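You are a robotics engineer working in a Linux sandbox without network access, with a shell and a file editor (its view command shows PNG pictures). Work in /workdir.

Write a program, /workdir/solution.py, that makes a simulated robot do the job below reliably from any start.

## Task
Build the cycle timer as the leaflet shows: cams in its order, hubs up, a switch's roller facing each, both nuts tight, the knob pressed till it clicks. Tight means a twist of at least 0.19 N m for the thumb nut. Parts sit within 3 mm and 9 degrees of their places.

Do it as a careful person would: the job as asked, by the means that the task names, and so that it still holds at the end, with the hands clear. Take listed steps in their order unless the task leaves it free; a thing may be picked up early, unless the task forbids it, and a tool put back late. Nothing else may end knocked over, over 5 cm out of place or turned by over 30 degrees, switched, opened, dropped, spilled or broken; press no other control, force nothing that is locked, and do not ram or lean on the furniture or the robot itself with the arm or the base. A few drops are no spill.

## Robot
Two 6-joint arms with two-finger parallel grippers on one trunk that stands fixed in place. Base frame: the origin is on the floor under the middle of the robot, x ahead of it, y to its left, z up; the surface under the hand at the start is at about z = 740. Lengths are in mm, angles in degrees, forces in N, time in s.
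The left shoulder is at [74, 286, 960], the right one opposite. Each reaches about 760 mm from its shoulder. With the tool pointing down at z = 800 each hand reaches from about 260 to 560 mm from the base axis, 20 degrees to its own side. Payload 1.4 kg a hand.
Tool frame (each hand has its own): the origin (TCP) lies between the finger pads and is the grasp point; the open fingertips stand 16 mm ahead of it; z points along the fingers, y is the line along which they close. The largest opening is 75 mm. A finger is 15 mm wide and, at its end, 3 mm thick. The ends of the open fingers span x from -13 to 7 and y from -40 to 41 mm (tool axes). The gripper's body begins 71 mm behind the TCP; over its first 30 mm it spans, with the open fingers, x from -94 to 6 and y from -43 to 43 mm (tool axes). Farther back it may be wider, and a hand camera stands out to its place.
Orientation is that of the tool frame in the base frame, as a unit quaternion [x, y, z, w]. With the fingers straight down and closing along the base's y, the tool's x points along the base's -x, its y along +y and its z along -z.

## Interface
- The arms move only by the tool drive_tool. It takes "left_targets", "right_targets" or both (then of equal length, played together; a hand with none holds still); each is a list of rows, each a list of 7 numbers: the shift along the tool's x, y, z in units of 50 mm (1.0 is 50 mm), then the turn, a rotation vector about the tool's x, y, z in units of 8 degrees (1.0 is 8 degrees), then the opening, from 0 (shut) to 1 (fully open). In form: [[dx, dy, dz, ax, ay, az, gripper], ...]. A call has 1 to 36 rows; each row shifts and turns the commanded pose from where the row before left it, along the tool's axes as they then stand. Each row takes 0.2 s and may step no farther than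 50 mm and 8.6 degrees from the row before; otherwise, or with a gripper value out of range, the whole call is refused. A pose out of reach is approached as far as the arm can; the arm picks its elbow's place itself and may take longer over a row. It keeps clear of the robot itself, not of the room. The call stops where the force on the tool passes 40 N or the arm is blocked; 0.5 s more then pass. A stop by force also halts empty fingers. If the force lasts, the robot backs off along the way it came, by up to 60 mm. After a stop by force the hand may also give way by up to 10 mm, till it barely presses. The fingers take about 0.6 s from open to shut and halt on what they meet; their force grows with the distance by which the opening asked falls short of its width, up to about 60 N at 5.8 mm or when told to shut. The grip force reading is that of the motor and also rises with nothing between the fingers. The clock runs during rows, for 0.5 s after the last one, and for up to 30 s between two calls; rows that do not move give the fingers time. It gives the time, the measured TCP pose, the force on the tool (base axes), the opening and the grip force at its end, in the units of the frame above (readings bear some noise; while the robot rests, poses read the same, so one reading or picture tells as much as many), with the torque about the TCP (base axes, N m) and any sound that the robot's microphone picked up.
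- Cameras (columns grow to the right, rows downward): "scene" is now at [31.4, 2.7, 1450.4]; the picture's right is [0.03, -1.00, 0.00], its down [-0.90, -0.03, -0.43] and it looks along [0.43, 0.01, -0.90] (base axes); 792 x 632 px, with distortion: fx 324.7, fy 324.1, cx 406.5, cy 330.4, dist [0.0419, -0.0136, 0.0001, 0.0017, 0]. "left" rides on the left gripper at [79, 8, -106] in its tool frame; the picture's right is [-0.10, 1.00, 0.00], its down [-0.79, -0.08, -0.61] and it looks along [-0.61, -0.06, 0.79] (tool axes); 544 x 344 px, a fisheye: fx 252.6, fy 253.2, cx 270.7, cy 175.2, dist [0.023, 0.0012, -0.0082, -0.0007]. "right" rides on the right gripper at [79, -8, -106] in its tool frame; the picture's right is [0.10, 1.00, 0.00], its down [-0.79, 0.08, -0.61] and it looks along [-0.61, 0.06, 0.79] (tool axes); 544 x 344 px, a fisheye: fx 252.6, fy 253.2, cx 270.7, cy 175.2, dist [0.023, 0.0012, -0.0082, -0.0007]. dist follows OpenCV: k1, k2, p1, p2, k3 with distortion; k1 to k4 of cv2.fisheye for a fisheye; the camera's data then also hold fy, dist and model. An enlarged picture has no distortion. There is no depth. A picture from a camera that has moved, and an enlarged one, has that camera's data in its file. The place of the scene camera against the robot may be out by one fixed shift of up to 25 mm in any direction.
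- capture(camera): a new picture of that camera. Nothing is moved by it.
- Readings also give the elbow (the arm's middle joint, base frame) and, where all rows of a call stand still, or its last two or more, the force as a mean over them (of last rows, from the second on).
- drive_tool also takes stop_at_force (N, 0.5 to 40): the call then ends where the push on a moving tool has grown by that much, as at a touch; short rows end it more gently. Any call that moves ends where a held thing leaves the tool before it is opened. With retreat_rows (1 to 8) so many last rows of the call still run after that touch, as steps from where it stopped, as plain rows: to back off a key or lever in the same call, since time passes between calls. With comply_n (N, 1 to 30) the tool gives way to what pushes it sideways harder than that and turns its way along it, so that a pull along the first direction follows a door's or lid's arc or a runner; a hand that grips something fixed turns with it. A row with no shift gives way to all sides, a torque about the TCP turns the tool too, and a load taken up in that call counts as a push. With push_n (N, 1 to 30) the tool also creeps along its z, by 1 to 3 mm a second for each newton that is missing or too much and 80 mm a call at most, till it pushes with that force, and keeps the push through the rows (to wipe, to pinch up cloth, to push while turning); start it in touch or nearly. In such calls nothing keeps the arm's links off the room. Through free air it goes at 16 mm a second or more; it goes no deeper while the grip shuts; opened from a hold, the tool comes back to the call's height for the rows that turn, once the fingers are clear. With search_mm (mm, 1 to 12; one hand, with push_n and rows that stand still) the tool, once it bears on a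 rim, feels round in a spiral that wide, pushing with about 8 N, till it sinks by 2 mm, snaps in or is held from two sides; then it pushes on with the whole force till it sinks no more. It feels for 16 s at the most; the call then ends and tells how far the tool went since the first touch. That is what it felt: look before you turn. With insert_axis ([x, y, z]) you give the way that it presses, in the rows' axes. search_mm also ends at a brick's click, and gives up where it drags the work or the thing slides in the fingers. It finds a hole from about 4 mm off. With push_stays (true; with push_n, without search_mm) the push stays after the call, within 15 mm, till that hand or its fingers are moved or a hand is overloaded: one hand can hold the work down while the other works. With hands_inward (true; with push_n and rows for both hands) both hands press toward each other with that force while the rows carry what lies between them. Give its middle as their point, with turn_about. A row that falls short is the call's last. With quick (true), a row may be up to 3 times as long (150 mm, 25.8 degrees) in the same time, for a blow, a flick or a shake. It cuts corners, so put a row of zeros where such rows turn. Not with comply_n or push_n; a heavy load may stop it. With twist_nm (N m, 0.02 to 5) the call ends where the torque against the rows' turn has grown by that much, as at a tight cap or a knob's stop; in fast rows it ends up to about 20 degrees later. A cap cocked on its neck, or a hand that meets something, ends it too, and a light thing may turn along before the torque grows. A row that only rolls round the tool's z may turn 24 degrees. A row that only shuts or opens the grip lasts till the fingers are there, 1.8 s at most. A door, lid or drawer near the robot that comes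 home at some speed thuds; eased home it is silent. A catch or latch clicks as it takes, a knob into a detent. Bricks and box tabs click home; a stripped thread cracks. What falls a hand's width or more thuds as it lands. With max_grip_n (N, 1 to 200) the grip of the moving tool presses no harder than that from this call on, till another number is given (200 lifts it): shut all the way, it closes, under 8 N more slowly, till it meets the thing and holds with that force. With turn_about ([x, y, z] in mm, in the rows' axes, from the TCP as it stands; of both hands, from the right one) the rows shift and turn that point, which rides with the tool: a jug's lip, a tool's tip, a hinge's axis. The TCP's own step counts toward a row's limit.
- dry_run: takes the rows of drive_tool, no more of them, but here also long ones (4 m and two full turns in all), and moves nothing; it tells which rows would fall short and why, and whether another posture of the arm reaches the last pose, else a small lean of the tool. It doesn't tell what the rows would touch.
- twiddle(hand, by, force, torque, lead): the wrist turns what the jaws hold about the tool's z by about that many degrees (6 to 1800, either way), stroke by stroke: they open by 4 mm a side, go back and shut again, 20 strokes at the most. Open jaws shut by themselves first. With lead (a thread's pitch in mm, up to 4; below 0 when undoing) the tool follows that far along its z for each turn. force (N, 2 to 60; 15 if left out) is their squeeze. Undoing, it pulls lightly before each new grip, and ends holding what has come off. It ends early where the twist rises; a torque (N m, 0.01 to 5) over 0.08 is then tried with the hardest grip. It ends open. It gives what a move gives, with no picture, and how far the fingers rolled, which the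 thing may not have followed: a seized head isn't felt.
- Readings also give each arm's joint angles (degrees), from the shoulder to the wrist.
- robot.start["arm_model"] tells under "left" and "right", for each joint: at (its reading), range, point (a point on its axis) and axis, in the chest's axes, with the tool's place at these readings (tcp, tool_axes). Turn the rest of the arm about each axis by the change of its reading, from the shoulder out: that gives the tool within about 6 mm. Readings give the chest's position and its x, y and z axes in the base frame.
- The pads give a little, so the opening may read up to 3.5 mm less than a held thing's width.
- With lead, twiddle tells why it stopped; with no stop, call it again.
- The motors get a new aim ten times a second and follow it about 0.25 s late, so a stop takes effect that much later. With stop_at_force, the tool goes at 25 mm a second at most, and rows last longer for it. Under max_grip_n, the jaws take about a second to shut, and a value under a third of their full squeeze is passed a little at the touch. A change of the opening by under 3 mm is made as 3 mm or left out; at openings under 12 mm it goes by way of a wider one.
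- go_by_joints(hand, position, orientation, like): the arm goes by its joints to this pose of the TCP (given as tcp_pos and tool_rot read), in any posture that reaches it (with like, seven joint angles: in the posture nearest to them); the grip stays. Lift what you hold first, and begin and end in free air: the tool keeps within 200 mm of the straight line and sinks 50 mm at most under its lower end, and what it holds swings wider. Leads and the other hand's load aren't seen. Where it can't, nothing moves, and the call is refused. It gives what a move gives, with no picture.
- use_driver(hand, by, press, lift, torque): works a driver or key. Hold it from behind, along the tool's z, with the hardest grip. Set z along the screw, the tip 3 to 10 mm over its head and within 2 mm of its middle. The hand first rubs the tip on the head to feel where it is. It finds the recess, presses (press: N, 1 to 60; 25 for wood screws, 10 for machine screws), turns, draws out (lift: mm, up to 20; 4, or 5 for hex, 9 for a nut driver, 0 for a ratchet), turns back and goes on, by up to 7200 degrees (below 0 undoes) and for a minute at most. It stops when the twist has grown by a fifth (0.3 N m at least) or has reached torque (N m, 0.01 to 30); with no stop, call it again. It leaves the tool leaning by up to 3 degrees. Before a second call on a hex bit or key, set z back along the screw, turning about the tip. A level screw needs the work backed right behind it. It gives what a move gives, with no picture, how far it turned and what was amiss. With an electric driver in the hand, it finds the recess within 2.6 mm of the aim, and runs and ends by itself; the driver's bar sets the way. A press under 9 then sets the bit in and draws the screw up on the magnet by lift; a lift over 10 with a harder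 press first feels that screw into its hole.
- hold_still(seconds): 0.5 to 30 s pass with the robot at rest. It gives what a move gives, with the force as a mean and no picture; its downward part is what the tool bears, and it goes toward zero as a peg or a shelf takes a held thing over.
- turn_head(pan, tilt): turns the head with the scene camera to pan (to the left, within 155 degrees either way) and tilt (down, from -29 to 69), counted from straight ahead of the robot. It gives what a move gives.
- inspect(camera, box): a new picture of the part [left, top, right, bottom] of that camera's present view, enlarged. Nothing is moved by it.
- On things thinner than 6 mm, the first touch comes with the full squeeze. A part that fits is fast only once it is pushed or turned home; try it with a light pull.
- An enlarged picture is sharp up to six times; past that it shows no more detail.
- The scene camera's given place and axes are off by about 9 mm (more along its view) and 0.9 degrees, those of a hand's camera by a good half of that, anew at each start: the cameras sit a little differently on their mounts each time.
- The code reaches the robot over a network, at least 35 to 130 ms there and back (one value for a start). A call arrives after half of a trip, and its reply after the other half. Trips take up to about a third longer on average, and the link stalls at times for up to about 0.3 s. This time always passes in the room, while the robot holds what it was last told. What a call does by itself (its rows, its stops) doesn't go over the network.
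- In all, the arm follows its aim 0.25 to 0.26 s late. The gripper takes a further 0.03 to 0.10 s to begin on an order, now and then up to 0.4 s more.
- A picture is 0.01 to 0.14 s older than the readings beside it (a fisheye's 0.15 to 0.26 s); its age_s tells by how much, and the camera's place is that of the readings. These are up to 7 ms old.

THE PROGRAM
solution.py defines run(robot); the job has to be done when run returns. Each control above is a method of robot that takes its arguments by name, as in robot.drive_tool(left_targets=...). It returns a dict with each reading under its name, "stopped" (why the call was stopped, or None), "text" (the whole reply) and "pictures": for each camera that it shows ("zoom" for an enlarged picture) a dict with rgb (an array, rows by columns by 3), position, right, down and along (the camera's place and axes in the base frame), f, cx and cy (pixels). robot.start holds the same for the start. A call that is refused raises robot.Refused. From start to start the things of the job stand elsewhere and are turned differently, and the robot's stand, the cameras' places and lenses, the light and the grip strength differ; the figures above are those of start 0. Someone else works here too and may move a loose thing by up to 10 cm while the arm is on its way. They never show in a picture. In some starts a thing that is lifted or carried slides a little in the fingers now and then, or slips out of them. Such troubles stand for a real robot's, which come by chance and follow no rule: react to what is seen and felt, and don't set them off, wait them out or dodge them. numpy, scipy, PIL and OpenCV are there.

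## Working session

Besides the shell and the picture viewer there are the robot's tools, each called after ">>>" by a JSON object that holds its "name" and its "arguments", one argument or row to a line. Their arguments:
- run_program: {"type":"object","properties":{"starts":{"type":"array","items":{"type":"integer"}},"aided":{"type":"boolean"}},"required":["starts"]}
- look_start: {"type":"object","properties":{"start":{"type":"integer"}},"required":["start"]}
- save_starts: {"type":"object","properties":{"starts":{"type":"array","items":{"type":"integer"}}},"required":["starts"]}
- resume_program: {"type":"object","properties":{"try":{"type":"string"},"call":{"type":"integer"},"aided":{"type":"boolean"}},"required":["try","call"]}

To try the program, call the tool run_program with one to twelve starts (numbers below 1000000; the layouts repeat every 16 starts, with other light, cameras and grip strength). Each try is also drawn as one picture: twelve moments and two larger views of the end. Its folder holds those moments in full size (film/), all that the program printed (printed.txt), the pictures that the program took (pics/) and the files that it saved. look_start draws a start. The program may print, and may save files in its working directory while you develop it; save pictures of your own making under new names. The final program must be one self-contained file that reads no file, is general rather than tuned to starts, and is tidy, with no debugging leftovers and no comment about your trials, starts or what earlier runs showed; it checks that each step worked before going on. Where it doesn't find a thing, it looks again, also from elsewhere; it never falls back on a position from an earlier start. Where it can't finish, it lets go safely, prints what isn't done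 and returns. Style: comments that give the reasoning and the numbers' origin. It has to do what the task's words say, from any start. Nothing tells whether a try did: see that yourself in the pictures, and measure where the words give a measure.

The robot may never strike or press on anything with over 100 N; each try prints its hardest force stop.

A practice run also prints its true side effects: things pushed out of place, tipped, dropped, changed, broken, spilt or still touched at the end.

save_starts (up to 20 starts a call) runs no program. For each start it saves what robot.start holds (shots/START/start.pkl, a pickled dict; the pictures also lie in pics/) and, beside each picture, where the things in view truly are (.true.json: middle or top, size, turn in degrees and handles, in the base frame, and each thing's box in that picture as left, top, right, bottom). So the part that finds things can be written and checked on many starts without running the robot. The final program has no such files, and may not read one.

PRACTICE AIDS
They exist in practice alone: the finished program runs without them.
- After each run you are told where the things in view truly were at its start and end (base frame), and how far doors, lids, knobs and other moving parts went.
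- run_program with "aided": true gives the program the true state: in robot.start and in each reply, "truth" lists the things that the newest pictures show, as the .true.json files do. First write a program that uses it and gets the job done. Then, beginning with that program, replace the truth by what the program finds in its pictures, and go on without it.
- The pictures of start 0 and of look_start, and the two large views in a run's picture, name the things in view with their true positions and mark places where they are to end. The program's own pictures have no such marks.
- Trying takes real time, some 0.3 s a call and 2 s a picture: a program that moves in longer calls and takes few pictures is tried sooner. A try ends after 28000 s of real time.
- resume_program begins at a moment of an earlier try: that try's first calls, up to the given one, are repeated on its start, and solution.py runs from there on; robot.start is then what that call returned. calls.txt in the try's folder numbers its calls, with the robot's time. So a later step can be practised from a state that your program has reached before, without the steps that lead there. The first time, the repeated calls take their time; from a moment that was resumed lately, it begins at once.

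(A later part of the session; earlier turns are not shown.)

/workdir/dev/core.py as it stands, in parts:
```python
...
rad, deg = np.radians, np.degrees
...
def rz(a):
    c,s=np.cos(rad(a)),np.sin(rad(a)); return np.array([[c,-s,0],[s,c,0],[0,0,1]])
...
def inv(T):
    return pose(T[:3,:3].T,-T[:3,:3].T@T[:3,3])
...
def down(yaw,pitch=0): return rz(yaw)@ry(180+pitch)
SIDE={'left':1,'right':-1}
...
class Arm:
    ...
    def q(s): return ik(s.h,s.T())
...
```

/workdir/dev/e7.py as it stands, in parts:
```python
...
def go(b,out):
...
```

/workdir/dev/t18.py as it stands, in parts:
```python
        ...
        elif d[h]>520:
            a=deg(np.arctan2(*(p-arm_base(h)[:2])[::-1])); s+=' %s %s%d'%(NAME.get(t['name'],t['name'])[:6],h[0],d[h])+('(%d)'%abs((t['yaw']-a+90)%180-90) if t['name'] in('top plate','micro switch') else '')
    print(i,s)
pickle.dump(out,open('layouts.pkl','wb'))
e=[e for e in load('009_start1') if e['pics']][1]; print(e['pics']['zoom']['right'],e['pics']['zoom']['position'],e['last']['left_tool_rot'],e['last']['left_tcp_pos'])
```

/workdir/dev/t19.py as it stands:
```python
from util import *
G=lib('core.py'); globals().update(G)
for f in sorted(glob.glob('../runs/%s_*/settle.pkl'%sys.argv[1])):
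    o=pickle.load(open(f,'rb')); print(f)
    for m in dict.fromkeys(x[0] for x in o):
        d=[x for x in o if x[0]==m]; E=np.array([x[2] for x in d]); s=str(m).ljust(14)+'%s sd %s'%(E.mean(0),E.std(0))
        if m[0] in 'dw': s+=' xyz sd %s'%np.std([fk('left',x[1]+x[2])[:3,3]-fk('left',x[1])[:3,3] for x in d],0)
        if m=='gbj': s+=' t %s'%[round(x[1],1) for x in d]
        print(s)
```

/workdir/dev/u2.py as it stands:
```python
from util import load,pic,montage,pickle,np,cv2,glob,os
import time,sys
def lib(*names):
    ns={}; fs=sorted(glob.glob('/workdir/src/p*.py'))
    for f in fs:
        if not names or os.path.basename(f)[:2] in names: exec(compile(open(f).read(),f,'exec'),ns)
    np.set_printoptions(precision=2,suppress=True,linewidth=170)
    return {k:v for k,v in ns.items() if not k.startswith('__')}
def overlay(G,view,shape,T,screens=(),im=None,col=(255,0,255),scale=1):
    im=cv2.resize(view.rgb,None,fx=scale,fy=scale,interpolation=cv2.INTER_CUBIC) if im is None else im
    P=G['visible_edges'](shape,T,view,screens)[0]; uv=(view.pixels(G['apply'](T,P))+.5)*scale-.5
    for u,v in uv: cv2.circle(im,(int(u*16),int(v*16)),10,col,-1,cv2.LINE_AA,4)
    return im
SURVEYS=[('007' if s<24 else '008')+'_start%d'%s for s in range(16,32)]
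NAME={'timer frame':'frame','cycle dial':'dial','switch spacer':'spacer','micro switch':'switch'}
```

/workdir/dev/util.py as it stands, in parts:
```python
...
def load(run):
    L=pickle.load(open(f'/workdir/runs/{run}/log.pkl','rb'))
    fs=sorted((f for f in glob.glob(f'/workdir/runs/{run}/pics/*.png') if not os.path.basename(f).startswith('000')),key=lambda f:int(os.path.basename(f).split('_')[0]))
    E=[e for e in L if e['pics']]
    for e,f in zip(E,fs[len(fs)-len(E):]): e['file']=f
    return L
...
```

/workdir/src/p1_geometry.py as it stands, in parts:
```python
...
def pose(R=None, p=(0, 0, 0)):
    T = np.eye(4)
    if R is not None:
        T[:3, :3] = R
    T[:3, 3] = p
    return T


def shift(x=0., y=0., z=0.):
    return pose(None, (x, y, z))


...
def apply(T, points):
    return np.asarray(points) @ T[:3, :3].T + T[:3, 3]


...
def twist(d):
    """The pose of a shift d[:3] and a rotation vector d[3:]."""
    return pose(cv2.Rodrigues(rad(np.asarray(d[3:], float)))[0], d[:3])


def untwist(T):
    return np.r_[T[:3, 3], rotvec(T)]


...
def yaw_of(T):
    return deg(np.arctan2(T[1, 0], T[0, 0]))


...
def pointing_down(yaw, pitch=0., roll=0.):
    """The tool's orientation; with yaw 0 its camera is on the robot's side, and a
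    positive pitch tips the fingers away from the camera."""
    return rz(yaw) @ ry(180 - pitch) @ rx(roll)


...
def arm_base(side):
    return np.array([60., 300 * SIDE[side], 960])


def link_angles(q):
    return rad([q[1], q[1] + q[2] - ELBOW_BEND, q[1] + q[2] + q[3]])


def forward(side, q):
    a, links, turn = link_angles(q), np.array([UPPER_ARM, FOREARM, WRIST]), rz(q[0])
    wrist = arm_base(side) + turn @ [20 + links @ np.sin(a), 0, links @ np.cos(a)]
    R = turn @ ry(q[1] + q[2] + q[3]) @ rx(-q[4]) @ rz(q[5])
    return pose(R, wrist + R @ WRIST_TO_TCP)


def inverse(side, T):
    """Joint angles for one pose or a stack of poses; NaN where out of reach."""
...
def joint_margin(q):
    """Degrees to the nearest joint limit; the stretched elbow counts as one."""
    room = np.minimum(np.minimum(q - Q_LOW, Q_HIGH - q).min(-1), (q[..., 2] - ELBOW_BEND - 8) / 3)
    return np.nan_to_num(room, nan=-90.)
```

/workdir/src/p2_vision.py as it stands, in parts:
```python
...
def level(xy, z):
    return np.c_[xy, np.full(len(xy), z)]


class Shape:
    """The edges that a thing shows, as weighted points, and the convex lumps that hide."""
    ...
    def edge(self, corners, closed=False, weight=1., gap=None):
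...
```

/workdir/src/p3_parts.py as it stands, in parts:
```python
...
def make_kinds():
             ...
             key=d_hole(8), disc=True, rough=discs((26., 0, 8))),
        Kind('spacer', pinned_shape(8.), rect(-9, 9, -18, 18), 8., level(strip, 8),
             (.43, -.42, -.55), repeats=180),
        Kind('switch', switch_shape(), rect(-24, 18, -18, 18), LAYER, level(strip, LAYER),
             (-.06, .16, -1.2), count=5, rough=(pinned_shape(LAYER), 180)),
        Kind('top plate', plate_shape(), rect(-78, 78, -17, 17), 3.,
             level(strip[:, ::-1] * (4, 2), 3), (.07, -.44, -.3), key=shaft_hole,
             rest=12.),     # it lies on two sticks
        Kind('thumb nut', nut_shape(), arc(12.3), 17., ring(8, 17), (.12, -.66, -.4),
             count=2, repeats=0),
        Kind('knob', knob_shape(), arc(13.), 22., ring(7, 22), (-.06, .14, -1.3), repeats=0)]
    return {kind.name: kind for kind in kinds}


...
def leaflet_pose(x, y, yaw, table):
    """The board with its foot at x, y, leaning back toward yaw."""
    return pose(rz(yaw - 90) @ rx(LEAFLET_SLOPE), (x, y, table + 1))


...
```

```bash
cd /workdir/dev; python t19.py 011
```

```text
../runs/011_start13/settle.pkl
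d9            [ 0.02  0.05  0.22 -0.12 -0.08 -0.08] sd [0.05 0.16 0.16 0.21 0.08 0.14] xyz sd [0.58 0.35 0.72]
('j2', 1)     [ 0.07  0.96  0.09  0.1  -0.06  0.09] sd [0.05 0.22 0.07 0.16 0.05 0.1 ]
d15           [ 0.01  0.1   0.24 -0.1  -0.07 -0.1 ] sd [0.06 0.13 0.27 0.22 0.09 0.06] xyz sd [0.56 0.31 1.08]
('pulse', 0.7)[-0.01  0.04  0.26  0.07  0.1   0.12] sd [0.08 0.07 0.45 0.36 0.09 0.13]
('pulse', 1.0)[0.13 0.02 0.   0.04 0.19 0.21] sd [0.05 0.13 0.49 0.43 0.1  0.1 ]
('pulse', 1.3)[0.09 0.23 0.05 0.04 0.29 0.2 ] sd [0.1  0.16 0.22 0.18 0.08 0.15]
d5            [ 0.04  0.17  0.36 -0.15  0.05 -0.05] sd [0.1  0.28 0.38 0.17 0.07 0.14] xyz sd [1.1  0.81 1.26]
w9            [ 0.06  0.22  0.23 -0.15 -0.08  0.02] sd [0.12 0.21 0.31 0.12 0.12 0.13] xyz sd [0.95 0.9  0.93]
('j2', 4)     [ 0.01  1.06  0.23 -0.11  0.08 -0.05] sd [0.05 0.16 0.09 0.19 0.05 0.04]
gbj           [-0.05  0.31  0.19 -0.04  0.16  0.03] sd [0.26 0.73 0.29 0.18 0.35 0.13] t [0.7, 0.8, 0.8, 0.8]
gbj+d         [ 0.04  0.07  0.16 -0.02 -0.04 -0.06] sd [0.08 0.17 0.13 0.15 0.02 0.1 ]
../runs/011_start8/settle.pkl
d9            [-0.08  0.05  0.32 -0.04  0.09 -0.12] sd [0.05 0.21 0.23 0.19 0.07 0.09] xyz sd [0.61 0.36 1.22]
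('j2', 1)     [ 0.08  1.16 -0.05  0.07 -0.06 -0.01] sd [0.12 0.15 0.15 0.2  0.04 0.02]
d15           [-0.11  0.01  0.38 -0.1   0.06 -0.15] sd [0.08 0.15 0.17 0.15 0.11 0.12] xyz sd [0.53 0.33 0.64]
('pulse', 0.7)[0.02 0.04 0.24 0.07 0.17 0.05] sd [0.11 0.09 0.26 0.12 0.1  0.13]
('pulse', 1.0)[0.05 0.09 0.08 0.1  0.18 0.24] sd [0.04 0.05 0.28 0.21 0.12 0.14]
('pulse', 1.3)[ 0.2   0.19 -0.07  0.26  0.22  0.26] sd [0.14 0.15 0.23 0.19 0.15 0.12]
d5            [-0.12  0.17  0.38 -0.17  0.14 -0.16] sd [0.05 0.25 0.29 0.17 0.07 0.09] xyz sd [0.84 0.22 1.31]
w9            [-0.13  0.09  0.4  -0.12  0.07 -0.07] sd [0.08 0.18 0.24 0.13 0.14 0.14] xyz sd [0.81 0.39 0.97]
('j2', 4)     [ 0.01  0.94  0.1  -0.06  0.02  0.07] sd [0.05 0.12 0.12 0.08 0.08 0.06]
gbj           [-0.05  0.26  0.26 -0.02  0.11 -0.03] sd [0.19 0.51 0.26 0.29 0.3  0.27] t [0.8, 0.8, 0.8, 0.8]
gbj+d         [ 0.01  0.13  0.1   0.03 -0.04 -0.11] sd [0.03 0.17 0.15 0.14 0.02 0.06]
../runs/011_start9/settle.pkl
d9            [-0.08  0.2   0.13 -0.    0.08 -0.19] sd [0.05 0.27 0.3  0.17 0.07 0.04] xyz sd [1.   0.28 0.82]
('j2', 1)     [-0.02  1.13 -0.14  0.13 -0.    0.  ] sd [0.06 0.29 0.2  0.13 0.05 0.05]
d15           [-0.06  0.01  0.26 -0.12  0.06 -0.16] sd [0.05 0.14 0.25 0.18 0.1  0.08] xyz sd [0.71 0.3  0.9 ]
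('pulse', 0.7)[-0.01  0.03  0.2   0.02  0.15  0.08] sd [0.09 0.08 0.18 0.21 0.12 0.16]
('pulse', 1.0)[0.08 0.05 0.13 0.21 0.17 0.19] sd [0.06 0.15 0.35 0.32 0.1  0.19]
('pulse', 1.3)[0.23 0.12 0.   0.28 0.27 0.25] sd [0.11 0.1  0.21 0.25 0.19 0.17]
d5            [-0.08  0.16  0.28 -0.13  0.11 -0.15] sd [0.05 0.23 0.29 0.14 0.1  0.08] xyz sd [0.85 0.38 0.92]
w9            [-0.13  0.17  0.22 -0.06  0.08 -0.09] sd [0.09 0.15 0.16 0.16 0.12 0.05] xyz sd [0.7  0.69 1.19]
('j2', 4)     [ 0.12  1.06  0.06 -0.08 -0.07 -0.02] sd [0.06 0.21 0.17 0.31 0.06 0.05]
gbj           [-0.07  0.34  0.26  0.01  0.14  0.12] sd [0.19 0.59 0.49 0.23 0.32 0.27] t [0.8, 0.8, 0.8, 0.8]
gbj+d         [-0.01  0.3   0.17 -0.06 -0.04  0.01] sd [0.07 0.06 0.12 0.12 0.02 0.05]
```

```bash
cd /workdir
cat > src/p4_map.py <<'EOF'
# ---------------------------------------------------------------------------- the map

class Thing:
    def __init__(self, kind, slot):
        self.kind, self.slot, self.name = kind, slot, kind.name if kind else 'leaflet'
        self.mapped = False     # it stands on the table at its place in the map
        self.seat = None        # its pose in the frame's axes, once it is fitted


class World:
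    """One Kalman filter for where the things stand and for what is wrong with the readings.

    For each arm it holds six joint offsets, the sag of shoulder and elbow and a shift of
    the base; then the head camera's error, the table's height and each thing's x, y, yaw.
    """
    ARM, SCENE, TABLE = {'left': 0, 'right': 11}, 22, 28
    # What the model leaves over in one picture: the gears' play, and the edge fit's own bias.
    PLAY = {'scene': (.5, .5, 1, .1, .1, .1), 'left': (.8, .8, .8, .25, .25, .25)}
    PLAY['right'] = PLAY['left']

    def __init__(self):
        kinds = [None] + [kind for kind in KINDS.values() for _ in range(kind.count)]
        self.leaflet, *self.things = [Thing(kind, 29 + 3 * i) for i, kind in enumerate(kinds)]
        self.frame = self.named('frame')[0]
        spread = [2, 2, 2, 2.5, 2.5, 4, 1, 1, 2, 2, 2] * 2 + [15, 15, 20, 1, 1, 1, 4]
        self.P = np.diag(np.square(spread + [1.] * 3 * len(kinds)))
        self.x = np.zeros(len(self.P))
        self.x[self.TABLE] = 740.
        self.mounts = {}        # each hand's camera in its tool axes
        self.sticks = []        # the poses of the plate's two sticks

    def named(self, name):
        return [thing for thing in self.things if thing.name == name]

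    @property
    def table(self):
        return self.x[self.TABLE]

    def joint_errors(self, side, q, x):
        errors = x[self.ARM[side]:][:11]
        upper, fore, _ = np.sin(link_angles(np.moveaxis(q, -1, 0)))
        sag = np.zeros_like(q)
        sag[..., 1], sag[..., 2] = errors[6] * (upper + fore) / 1.5, errors[7] * fore
        return errors[:6] + sag

    def tool(self, side, q, x=None):
        """Where the tool truly is when the joints read q."""
        x = self.x if x is None else x
        base = x[self.ARM[side] + 8:][:3]
        return shift(*base) @ forward(side, q + self.joint_errors(side, q, x))

    def joints(self, side, T):
        """What the joints have to read for the tool to be truly at T (or a stack of them)."""
        true = inverse(side, shift(*-self.x[self.ARM[side] + 8:][:3]) @ T)
        return true - self.joint_errors(side, true - self.joint_errors(side, true, self.x), self.x)

    def camera(self, view, x=None):
        x = self.x if x is None else x
        if view.camera == 'scene':
            return view.given_pose @ twist(x[self.SCENE:][:6])
        return self.tool(view.camera, view.q, x) @ self.mounts[view.camera]

    def place(self, thing, x=None):
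        x = self.x if x is None else x
        if thing.seat is not None:
            return self.place(self.frame, x) @ thing.seat
        px, py, yaw = x[thing.slot:][:3]
        if thing is self.leaflet:
            return leaflet_pose(px, py, yaw, x[self.TABLE])
        return pose(rz(yaw), (px, py, x[self.TABLE] + thing.kind.rest))

    def put(self, thing, T, spread=(40, 40, 30)):
        """Forgets where the thing was; it is now about at T."""
        own = slice(thing.slot, thing.slot + 3)
        self.x[own] = *T[:2, 3], yaw_of(T) + (90 if thing is self.leaflet else 0)
        self.P[own, :] = self.P[:, own] = 0
        self.P[own, own] = np.diag(np.square(spread))
        thing.mapped = True

    def linearise(self, view, thing, x):
        """The thing in the camera's axes, and how that moves (in its own) with the state."""
        T = inv(self.camera(view, x)) @ self.place(thing, x)
        own = range(self.SCENE, self.TABLE) if view.camera == 'scene' else range(
            self.ARM[view.camera], self.ARM[view.camera] + 11)
        H = np.zeros((6, len(x)))
        for i in [*own, self.TABLE, *range(thing.slot, thing.slot + 3)]:
            nudged = x.copy()
            nudged[i] += .01
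            H[:, i] = untwist(inv(self.camera(view, nudged) @ T) @ self.place(thing, nudged)) / .01
        swing = np.stack([untwist(inv(T) @ twist(d) @ T) / .01 for d in .01 * np.eye(6)], 1)
        noise = swing @ np.diag(np.square(self.PLAY[view.camera])) @ swing.T
        return T, H, noise

    def expect(self, view, thing):
        """Where the picture should show the thing, and the spread of that."""
        T, H, noise = self.linearise(view, thing, self.x)
        return T, np.sqrt(np.diag(H @ self.P @ H.T + noise))

    def learn(self, view, thing, fit):
        """Takes in a fit, unless it is at odds with a thing that stands on the table."""
        size = 200. if thing is self.leaflet else thing.kind.radius
        pixel = norm(fit.T[:3, 3]) / view.f
        # Edges are found a third of a pixel too far in or out, which reads as range and tilt.
        ray = fit.T[:3, :3].T @ fit.T[:3, 3] * (.3 * pixel + .05) / size
        bias = np.diag(np.square([.2, .2, .2] + [deg((.5 * pixel + .15) / size)] * 3))
        bias[:3, :3] += np.outer(ray, ray)
        x = self.x
        for _ in range(3):
            T, H, noise = self.linearise(view, thing, x)
            S = H @ self.P @ H.T + noise + bias + np.linalg.inv(fit.info + 1e-4 * np.eye(6))
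            miss = untwist(inv(T) @ fit.T) + H @ (x - self.x)
            gain = self.P @ H.T @ np.linalg.inv(S)
            x = self.x + gain @ miss
        surprise = np.sqrt(miss @ np.linalg.solve(S, miss))
        dbg('learn', thing.name, view.camera, 'score %.2f surprise %.1f' % (fit.score, surprise), miss)  # DEV
        if surprise > 7:
            return False
        self.x, self.P = x, self.P - gain @ S @ gain.T
        self.P = (self.P + self.P.T) / 2
        return True

    def obstacles(self, without=None):
        """All that the hand has to keep off, but for one thing."""
        frame = self.place(self.frame)
        boxes = [box(shift(-20, 0, 850), (180, 680), 45),       # the robot's own platform
                 box(self.place(self.leaflet) @ shift(0, LEAFLET_HEIGHT / 2, -40),
                     (LEAFLET_WIDTH / 2, LEAFLET_HEIGHT / 2), 42),
                 box(frame @ shift(z=-BASE_HEIGHT), (82, 42), BASE_HEIGHT),
                 box(frame @ shift(SHAFT_X), (0, 0), SHAFT_TOP, 5),
                 box(frame @ shift(6, 33), (0, 0), 7.3, 4.5),
                 box(frame @ shift(-8, 31) @ pose(rz(8)), (10, 2.2), 5.5)]
        for side, sign in SIDE.items():
            boxes += [box(shift(*arm_base(side)[:2], 890), (0, 0), 120, 50),
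                      box(frame @ shift(sign * POSTS_X), (0, 0), POSTS_TOP, 5.5),
                      box(frame @ shift(sign * POSTS_X), (0, 0), STUDS_TOP, 3),
                      box(frame @ shift(PINS_X, sign * PINS_Y), (0, 0), PINS_TOP, 2)]
        boxes += [box(stick, (4, 26), 12) for stick in self.sticks]
        for thing in self.things:
            if thing not in (without, self.frame) and (thing.mapped or thing.seat is not None):
                kind, low, high = thing.kind, thing.kind.outline.min(0), thing.kind.outline.max(0)
                if len(kind.outline) == 4:
                    boxes.append(box(self.place(thing) @ shift(*(low + high) / 2), (high - low) / 2,
                                     kind.height))
                else:
                    boxes.append(box(self.place(thing), (0, 0), kind.height, kind.radius))
        return Obstacles(boxes, self.table)


# ---------------------------------------------------------------------------- keeping clear

def box(foot, half, height, rounding=0.):
    """An upright box with rounded sides; with no half sizes, a cylinder."""
    return foot @ shift(z=height / 2), (*half, height / 2), rounding


class Obstacles:
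    def __init__(self, boxes, table):
        self.table = table
        self.backs = np.array([inv(centre) for centre, _, _ in boxes])
        self.halves = np.array([half for _, half, _ in boxes])
        self.roundings = np.array([rounding for _, _, rounding in boxes])

    def distances(self, points, which=slice(None)):
        """From each box to each point."""
        backs = self.backs[which]
        out = abs(points @ backs[:, :3, :3].transpose(0, 2, 1) + backs[:, None, :3, 3])
        out -= self.halves[which, None]
        x, y, z = np.moveaxis(out, -1, 0)
        side = np.hypot(np.maximum(x, 0), np.maximum(y, 0)) + np.minimum(np.maximum(x, y), 0)
        side -= self.roundings[which, None]
        return np.hypot(np.maximum(side, 0), np.maximum(z, 0)) + np.minimum(np.maximum(side, z), 0)

    def clearance(self, T, points):
        """How far the points, given in the axes of T, stay off all boxes (30 at most)."""
        placed = apply(T, points)
        probes = self.distances(placed[::16])       # no point is 45 mm from the nearest probe
        near = np.flatnonzero(probes.min(1) < 75)
        return min(30., self.distances(placed, near).min()) if len(near) else 30.


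@lru_cache(maxsize=None)
def hand_points(opening):
    """Points on the hand, in tool axes, close enough together to catch a pin between them."""
    def line(corners, gap):
        shape = Shape(0., gap)
        shape.edge(corners)
        return np.vstack([corners[0], shape.points])

    def slab(xs, ys, z):
        return np.array([[x, y, z] for x in xs for y in ys], float)
    finger = [line([[7, 0, 16], [-5.7, 0, 16], [-26.3, 0, -10], [-48.8, 2, -33], [-94, 3, -56]], 4),
              line([[7, 3, 16], [-5.7, 3, 16], [-26.3, 7.7, -10], [-48.8, 17, -33], [-94, 24, -56]], 4),
              line([[-37, 6, -21], [-48.8, 9, -33], [-94, 13, -56]], 5),
              line([[7, 3, 16], [7, 7.7, -11], [7, 19.7, -40], [7, 25, -60], [7, 25, -70]], 4),
              line([[-4, 4, 10], [-8, 7.7, -11], [-12, 19.7, -40], [-15, 25, -60]], 5),
              line([[-28, 14, -25], [-32, 19.7, -40], [-40, 25, -60]], 5)]
    finger = np.vstack(finger) + (0, opening / 2, 0)
    across = np.arange(-45, 46, 7.5)
    return np.vstack([finger, finger * (1, -1, 1),
                      slab(np.arange(-94, -40, 7.5), across, -56),      # the fingers' racks
                      slab(np.arange(-38, 8, 7.5), across, -69),
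                      slab((-94, -60, -25, 7), (-45, 45), -85),
                      *(level(arc(radius, count=12, at=(-44, 0)), z)    # motors and wrist
                        for radius, z in ((32, -105), (32, -130), (38, -160), (48, -200), (48, -245))),
                      *(slab((25, 50), (-14, 14), z) for z in (-130, -145)),        # camera
                      *(slab((65, 85, 108), (-28, 0, 28), z) for z in (-96, -120, -148))])


def part_points(kind):
    shape = Shape(0., 6.)
    shape.edge(level(kind.outline, 0), True)
    return np.vstack([shape.points, shape.points + (0, 0, kind.height), [[0, 0, 0]]])


EOF
cat > src/p5_plan.py <<'EOF'
# ---------------------------------------------------------------------------- planning

PAD = np.array([[-5.7, 0, 16], [7, 0, 16]])     # the ends of a fingertip, in tool axes
PLAY_AT_PICK, PLAY_AT_SEAT = 9., 4.5            # how far each finger stands off the part
HOVER = 30.


def pad_contacts(outline, yaw, aside=0.):
    """Where two pads that close across the direction yaw meet the outline."""
    dense = Shape(0., .5)
    dense.edge(level(outline, 0), True)
    points = dense.points @ rz(yaw)
    points = points[abs(points[:, 0] - aside) < 6.3]
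    return [points[sign * points[:, 1] > (sign * points[:, 1]).max() - .05].mean(0)[:2] for sign in (1, -1)]


@lru_cache(maxsize=None)
def grasps_of(kind):
    """The ways to hold a kind: the tool's pose in its axes, the width held and a cost.

    Pitch (about the line along which the fingers close) leaves the pads flat on the part
    and lets the arm reach farther. Roll does that too, but lifts one pad off a thin part.
    """
    plate = kind.name == 'top plate'
    yaws = {'switch': (0, 180), 'top plate': (0, 180), 'spacer': (0, 90, 180, 270)}
    tips = {'top plate': -2.5, 'thumb nut': 6., 'knob': 6.}.get(kind.name, 0.)
    grasps = []
    for yaw in yaws.get(kind.name, range(0, 360, 15)):
        one, other = pad_contacts(kind.outline, yaw)
        width, middle = one[1] - other[1], (one[1] + other[1]) / 2
        # A pad that lands on the flank of a lobe would turn the cam as the fingers shut.
        skew = max(abs(a[0] - b[0]) + 4 * abs(a[1] - b[1] - width)
                   for a, b in (pad_contacts(kind.outline, yaw, aside) for aside in (-1.5, 0, 1.5)))
        for pitch in (0, 10, -10, 20, -20, 30, -28, 38):
            for roll in (0, 5, -5, 9, -9) + ((14, -14, 18, -18) if plate else ()):
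                R = pointing_down(yaw, pitch, roll)
                ends = np.vstack([PAD + (0, sign * width / 2, 0) for sign in (1, -1)]) @ R.T
                if plate:       # it lies on sticks, so the lower finger may go on past it
                    z = tips - ends[:, 2].reshape(2, 2).mean(1).max()
                else:
                    z = tips - ends[:, 2].min()
                pinch = R @ (.6, 0, 13)
                T = pose(R, (*(rz(yaw) @ (0, middle, 0) - pinch)[:2], z))
                cost = min(skew, 10) * .4 + .12 * abs(pitch) + .004 * pitch ** 2 + .6 * abs(roll)
                grasps.append(SimpleNamespace(T=T, width=width, cost=cost, yaw=yaw, tilt=(pitch, roll)))
    return grasps


def opening_for(width, play):
    return int(min(75, round(width + 2 * play)))


def reach_cost(world, side, T, rise):
    """For tool poses that are to be reached from rise above; infinite if out of reach."""
    margin = np.minimum(joint_margin(world.joints(side, T)),
                        joint_margin(world.joints(side, shift(z=rise) @ T)) + 1)
    return np.where(margin < 3, np.inf, .08 * np.maximum(13 - margin, 0) ** 2)


def tight_cost(clearance, least):
    return np.inf if clearance < least else .15 * max(least + 7 - clearance, 0) ** 2


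def table_cost(obstacles, T, width):
    """For a tool pose that takes a part off the table or sets it down."""
    points = hand_points(opening_for(width, PLAY_AT_PICK))
    if apply(T, points[points[:, 2] < -20])[:, 2].min() < obstacles.table + 8:
        return np.inf
    return tight_cost(min(obstacles.clearance(T, points),
                          obstacles.clearance(shift(z=HOVER) @ T, points) - 1), 2.)


def seat_cost(obstacles, T, width, may_stop_short):
    """For a tool pose that fits a part, and how far above its seat the part is let go.
    The shaft or a post can be in the hand's way; the part then slides the last bit."""
    points = hand_points(opening_for(width, PLAY_AT_SEAT))
    pads = points[:, 2] > 10        # these end beside the part, just above the one below
    options = []
    for short in (1., 4., 7., 10., 13.) if may_stop_short else (1.,):
        at = shift(z=short) @ T
        clearance = min(obstacles.clearance(at, points[~pads]), obstacles.clearance(at, points[pads]) + 4)
        options.append((tight_cost(clearance, 2.5) + .4 * short, short))
        if clearance > 9:
            break
    return min(options)


def seat_turns(kind):
    """The turns of a part that all leave it as the leaflet shows."""
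    return np.arange(0, 360, kind.repeats or 15)


def fitting_costs(world, side, thing, seat, obstacles):
    """For each grasp, the cost of fitting the part from it with this arm."""
    grasps = grasps_of(thing.kind)
    tools = world.place(world.frame) @ seat.pose @ np.array([g.T for g in grasps])
    costs = reach_cost(world, side, tools, seat.entry - seat.pose[2, 3] + 14)
    for i in np.flatnonzero(np.isfinite(costs)):
        if abs(grasps[i].tilt[1]) > (18 if thing.name == 'top plate' else 5):
            costs[i] = np.inf
        else:
            costs[i] += seat_cost(obstacles, tools[i], grasps[i].width, seat.slides)[0]
    best = {}
    for grasp, cost in zip(grasps, costs):
        key = grasp.yaw % (thing.kind.repeats or 15), grasp.tilt
        best[key] = min(cost, best.get(key, np.inf))
    # A tilted grasp costs again here, as the fit is harder to see and to feel.
    return np.array([best[g.yaw % (thing.kind.repeats or 15), g.tilt] + g.cost for g in grasps])


def taking_costs(world, side, kind, place, obstacles):
    grasps = grasps_of(kind)
    tools = place @ np.array([g.T for g in grasps])
    costs = reach_cost(world, side, tools, HOVER) + [g.cost for g in grasps]
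    for i in np.flatnonzero(np.isfinite(costs)):
        costs[i] += table_cost(obstacles, tools[i], grasps[i].width)
    return costs


def free_spots(world, kind, obstacles):
    """Places to set a part down, with their cost. The table's rim is not known, but it
    lies outside the hull of the places where things were found."""
    hull = ConvexHull(world.found_at).equations
    spots = level(np.mgrid[190:700:15, -450:600:15].reshape(2, -1).T, world.table + 4)
    spots = spots[(spots[:, :2] @ hull[:, :2].T + hull[:, 2]).max(1) < 10]
    room = obstacles.distances(spots).min(0) - min(kind.radius, 30)
    return spots[room > 14, :2], .006 * np.maximum(55 - room[room > 14], 0) ** 2


def plan_relay(world, thing, takes, fits, obstacles):
    """The cheapest way by a spot on the table: (cost, arm, grasp, the part's pose there)."""
    kind, grasps = thing.kind, grasps_of(thing.kind)
    tools = np.array([g.T for g in grasps])
    xy, crowding = free_spots(world, kind, obstacles)
    if not len(xy):
        return None
    places = np.array([pose(rz(yaw), (*p, world.table)) for p in xy for yaw in range(0, 360, 20)])
    legs = []
    for costs in (takes, fits):
        ranked = sorted((cost, side, i) for side in costs for i, cost in enumerate(costs[side])
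                        if np.isfinite(cost) and abs(grasps[i].tilt[1]) <= 18)
        # The best of each tilt come first, so that a far spot is not ruled out for want of pitch.
        firsts = list({(side, grasps[i].tilt): (cost, side, i) for cost, side, i in ranked[::-1]}.values())
        chosen = list(dict.fromkeys(ranked[:6] + sorted(firsts)[:10]))
        if not chosen:
            return None
        table = np.array([cost + reach_cost(world, side, places @ tools[i], HOVER) for cost, side, i in chosen])
        legs.append((chosen, table))
    totals = legs[0][1].min(0) + legs[1][1].min(0) + np.repeat(crowding, 18)
    totals += .004 * norm(places[:, :2, 3] - world.place(world.frame)[:2, 3], axis=1)
    points, best = part_points(kind), None
    for tried, k in enumerate(np.argsort(totals)):
        if not np.isfinite(totals[k]) or (best and (totals[k] > best[0] or tried > 150)):
            break
        total = totals[k] + tight_cost(obstacles.clearance(places[k], points), 8.)
        picks = []
        for chosen, table in legs:
            extra = [(table[j, k] - table[:, k].min()
                      + table_cost(obstacles, places[k] @ tools[chosen[j][2]], grasps[chosen[j][2]].width), j)
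                     for j in np.argsort(table[:, k])[:3] if np.isfinite(total + table[j, k])]
            cost, j = min(extra, default=(np.inf, 0))
            total += cost
            picks.append(chosen[j])
        if np.isfinite(total) and (not best or total < best[0]):
            best = total, picks[0][1], grasps[picks[0][2]], places[k]
    return best


def plan(world, thing, seat, sides=tuple(SIDE)):
    """The next leg of a part's way to its seat: (cost, arm, grasp, spot). The spot is None
    where the part goes straight to its seat. Gives None if no arm can take it."""
    obstacles, grasps = world.obstacles(without=thing), grasps_of(thing.kind)
    fits = {side: fitting_costs(world, side, thing, seat, obstacles) for side in SIDE}
    takes = {side: taking_costs(world, side, thing.kind, world.place(thing), obstacles) for side in sides}
    options = []
    for side in sides:
        costs = takes[side] + fits[side]
        options.append((costs.min(), side, grasps[np.argmin(costs)], None))
    relay_cost = 9.         # what a second grasp is worth against a cramped or tilted one
    floor = min(c.min() for c in takes.values()) + min(c.min() for c in fits.values())
    if min(option[0] for option in options) > floor + relay_cost:
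        relay = plan_relay(world, thing, takes, fits, obstacles)
        if relay:
            options.append((relay[0] + relay_cost, *relay[1:]))
    best = min(options, key=lambda option: option[0])
    return best if np.isfinite(best[0]) else None


def seats_in_order(cams):
    """The leaflet's steps as (kind's name, seat). A seat has the part's pose in the frame's
    axes, the height at which it meets the tips that it goes over, and where those are."""
    def seat(x, z, entry, holes, slides=True):
        return SimpleNamespace(pose=shift(x, 0, z), entry=entry, holes=np.array(holes, float), slides=slides)

    def on_shaft(z, slides=True):
        return seat(SHAFT_X, z, SHAFT_TOP, [[0, 0, 0]], slides)

    def on_pins(z):
        return seat(PINS_X, z, PINS_TOP, [[0, -PINS_Y, 0], [0, PINS_Y, 0]])
    steps = [('spacer', on_pins(0)), ('ratchet wheel', on_shaft(0))]
    for layer, cam in enumerate(cams):
        steps += [('switch', on_pins(8 + layer * LAYER)), (cam, on_shaft(8 + layer * LAYER))]
    steps.append(('top plate', seat(0, POSTS_TOP, SHAFT_TOP, [[x, 0, 0] for x in (-POSTS_X, SHAFT_X, POSTS_X)])))
    steps += [('thumb nut', seat(x, POSTS_TOP + 3, STUDS_TOP, [[0, 0, 0]], False)) for x in (POSTS_X, -POSTS_X)]
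    return steps + [('dial', on_shaft(POSTS_TOP + 3)), ('knob', on_shaft(POSTS_TOP + 11, False))]


EOF
cd dev; cat > t20.py <<'EOF'
from u2 import *
G=lib('p1','p2','p3','p4','p5'); globals().update(G)
LAY=pickle.load(open('layouts.pkl','rb'))
LEAF={0:(590,105,28),1:(659,111,8),2:(677,-47,-26),3:(647,136,4),4:(725,120,2),5:(693,120,1),6:(587,147,1),7:(616,153,-2),8:(624,172,-3),9:(632,81,-4),10:(660,235,11),11:(514,426,46),12:(700,100,0),13:(593,81,10),14:(545,241,31),15:(655,83,4)}
for n in map(int,sys.argv[1:]):
    t0=time.time(); w=World(); w.found_at=[]
    for t in LAY[n]:
        th=next(x for x in w.named(NAME.get(t['name'],t['name'])) if not x.mapped); W=pose(rz(t['yaw']),[*t['centre'][:2],740])
        w.put(th,W@shift(3) if th.name=='switch' else W); w.found_at.append(t['centre'][:2])
        if th.name=='top plate': w.sticks=[W@shift(36),W@shift(-36)]
    w.put(w.leaflet,leaflet_pose(*LEAF[n],740)); s=''
    for name,seat in seats_in_order([c+' cam' for c in CAM_LOBES]):
        c=[x for x in w.named(name) if x.mapped and x.seat is None]
        if not c:
            if name!='thumb nut': continue
            th=w.named(name)[1]; w.put(th,shift(300,150))
        else: th=min(c,key=lambda x:norm(w.place(x)[:2,3]-[300,150]))
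        s+=' '+name[:2]+':'
        for leg in range(4):
            p=plan(w,th,seat)
            if p is None: s+='NONE'; break
            s+=p[1][0]+('%d/%d'%p[2].tilt if p[2].tilt!=(0,0) else '')
            if p[3] is None:
                s+='(%d)'%p[0] if p[0]>12 else ''; break
            w.put(th,p[3]); s+='>'
        th.seat=seat.pose; th.mapped=False
    print(n,'%.0fs'%(time.time()-t0),s)
EOF
export OMP_NUM_THREADS=1; (timeout 550 python t20.py 0 1 2 3 4 5 6 7 > o0 2>&1 & timeout 550 python t20.py 8 9 10 11 12 13 14 15 > o1 2>&1; wait; cat o0 o1)
```

```text
0 17s  sp:r10/0 ra:l20/0 sw:r bl:r0/5 sw:r gr:l20/0 sw:r20/0(12) ye:r-28/9>r sw:r re:l20/0(13) sw:NONE wh:l20/0 to:r0/18>l10/0 th:r30/0(15) th:r di:l-28/-9>r
1 12s  sp:l ra:l sw:l>l10/0 bl:l10/0 sw:l10/0 gr:l>l sw:l ye:l sw:r>l re:l10/0 sw:r>l wh:l to:r0/-14>l th:l30/0(15) th:l di:l
2 13s  sp:l-10/0 ra:l10/0 sw:l bl:l30/0>l10/0 sw:l gr:l38/0>l sw:r>l ye:l30/0(16) sw:r>l re:l38/-9>l sw:r>l wh:l10/0(14) to:r20/0>l th:l th:l-10/0 di:NONE
3 12s  sp:l10/0 ra:l sw:l bl:l10/0 sw:r>l gr:l10/0 sw:r>l ye:l sw:r>l re:l sw:r20/0>l wh:l10/0 to:l0/18>l th:l th:l di:l
4 10s  sp:l10/0 ra:l10/0 sw:l10/0 bl:l sw:l gr:l30/0(15) sw:l ye:l30/0>l sw:r>l re:l sw:r10/0>l wh:l38/-5>l to:r-10/-18>l th:l th:l di:l
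5 12s  sp:l10/0 ra:l sw:l10/0 bl:l sw:l gr:l0/-5 sw:l ye:l sw:r>l re:l-20/0(14) sw:r>l wh:l30/0>l to:r20/0>l th:l-10/0 th:l di:l
6 13s  sp:r20/0(12) ra:l sw:l bl:l sw:l gr:l sw:l ye:l sw:l re:l10/0 sw:r>l wh:l to:l20/0 th:l th:l di:l
7 13s  sp:r>l10/0 ra:l sw:l bl:l sw:r>l gr:l sw:r>l ye:l sw:r>l re:l sw:NONE wh:l to:r10/0>l th:l th:l di:l
8 14s  sp:r0/-9>l10/0 ra:l sw:l-28/-5>l bl:l10/0 sw:l gr:l sw:l10/0 ye:l sw:r>l re:l sw:r>l wh:l to:r10/0>l th:l th:l di:l
9 13s  sp:r>l10/0 ra:l10/0 sw:l10/0 bl:l sw:l gr:l sw:l ye:l sw:r>l re:l-10/0 sw:r10/0>l wh:l to:r>l th:l th:l di:l
10 12s  sp:r>l10/0 ra:l sw:l bl:l sw:l gr:l sw:r>l ye:l sw:l20/0>l re:l sw:r>l wh:l to:r0/14>l th:l th:l di:l
11 16s  sp:l-10/0 ra:l-28/9>l sw:l-10/0 bl:l10/0 sw:l gr:l sw:l>l ye:l sw:NONE re:l sw:r20/0>l wh:l-20/-5>l to:l30/0(15) th:l th:l di:NONE
12 12s  sp:r38/0>l10/0 ra:l10/0 sw:l10/0 bl:l20/0 sw:r>l10/0 gr:l-10/0>l sw:r>l10/0 ye:l sw:r>l10/0 re:l30/0>l sw:r>l10/0 wh:l to:r>l10/0 th:l-10/0 th:l di:l
13 15s  sp:r-28/5>l-20/0 ra:l0/5>l sw:l>l10/0 bl:l10/0 sw:l-20/0>l gr:l sw:l ye:l sw:r>l re:l sw:r>l wh:l to:r>l th:l-28/0(19) th:l di:l
14 17s  sp:r-20/0 ra:l(12) sw:r>l bl:l-10/0>l sw:l10/0 gr:l sw:NONE ye:NONE sw:r10/0>l re:l sw:r>l wh:l to:r20/0 th:l-10/0 th:l di:l
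15 10s  sp:l10/0 ra:l sw:l bl:l sw:l gr:l sw:l10/0 ye:l sw:l-10/0 re:l sw:r>l wh:l to:r10/0>l th:l th:l di:l
```

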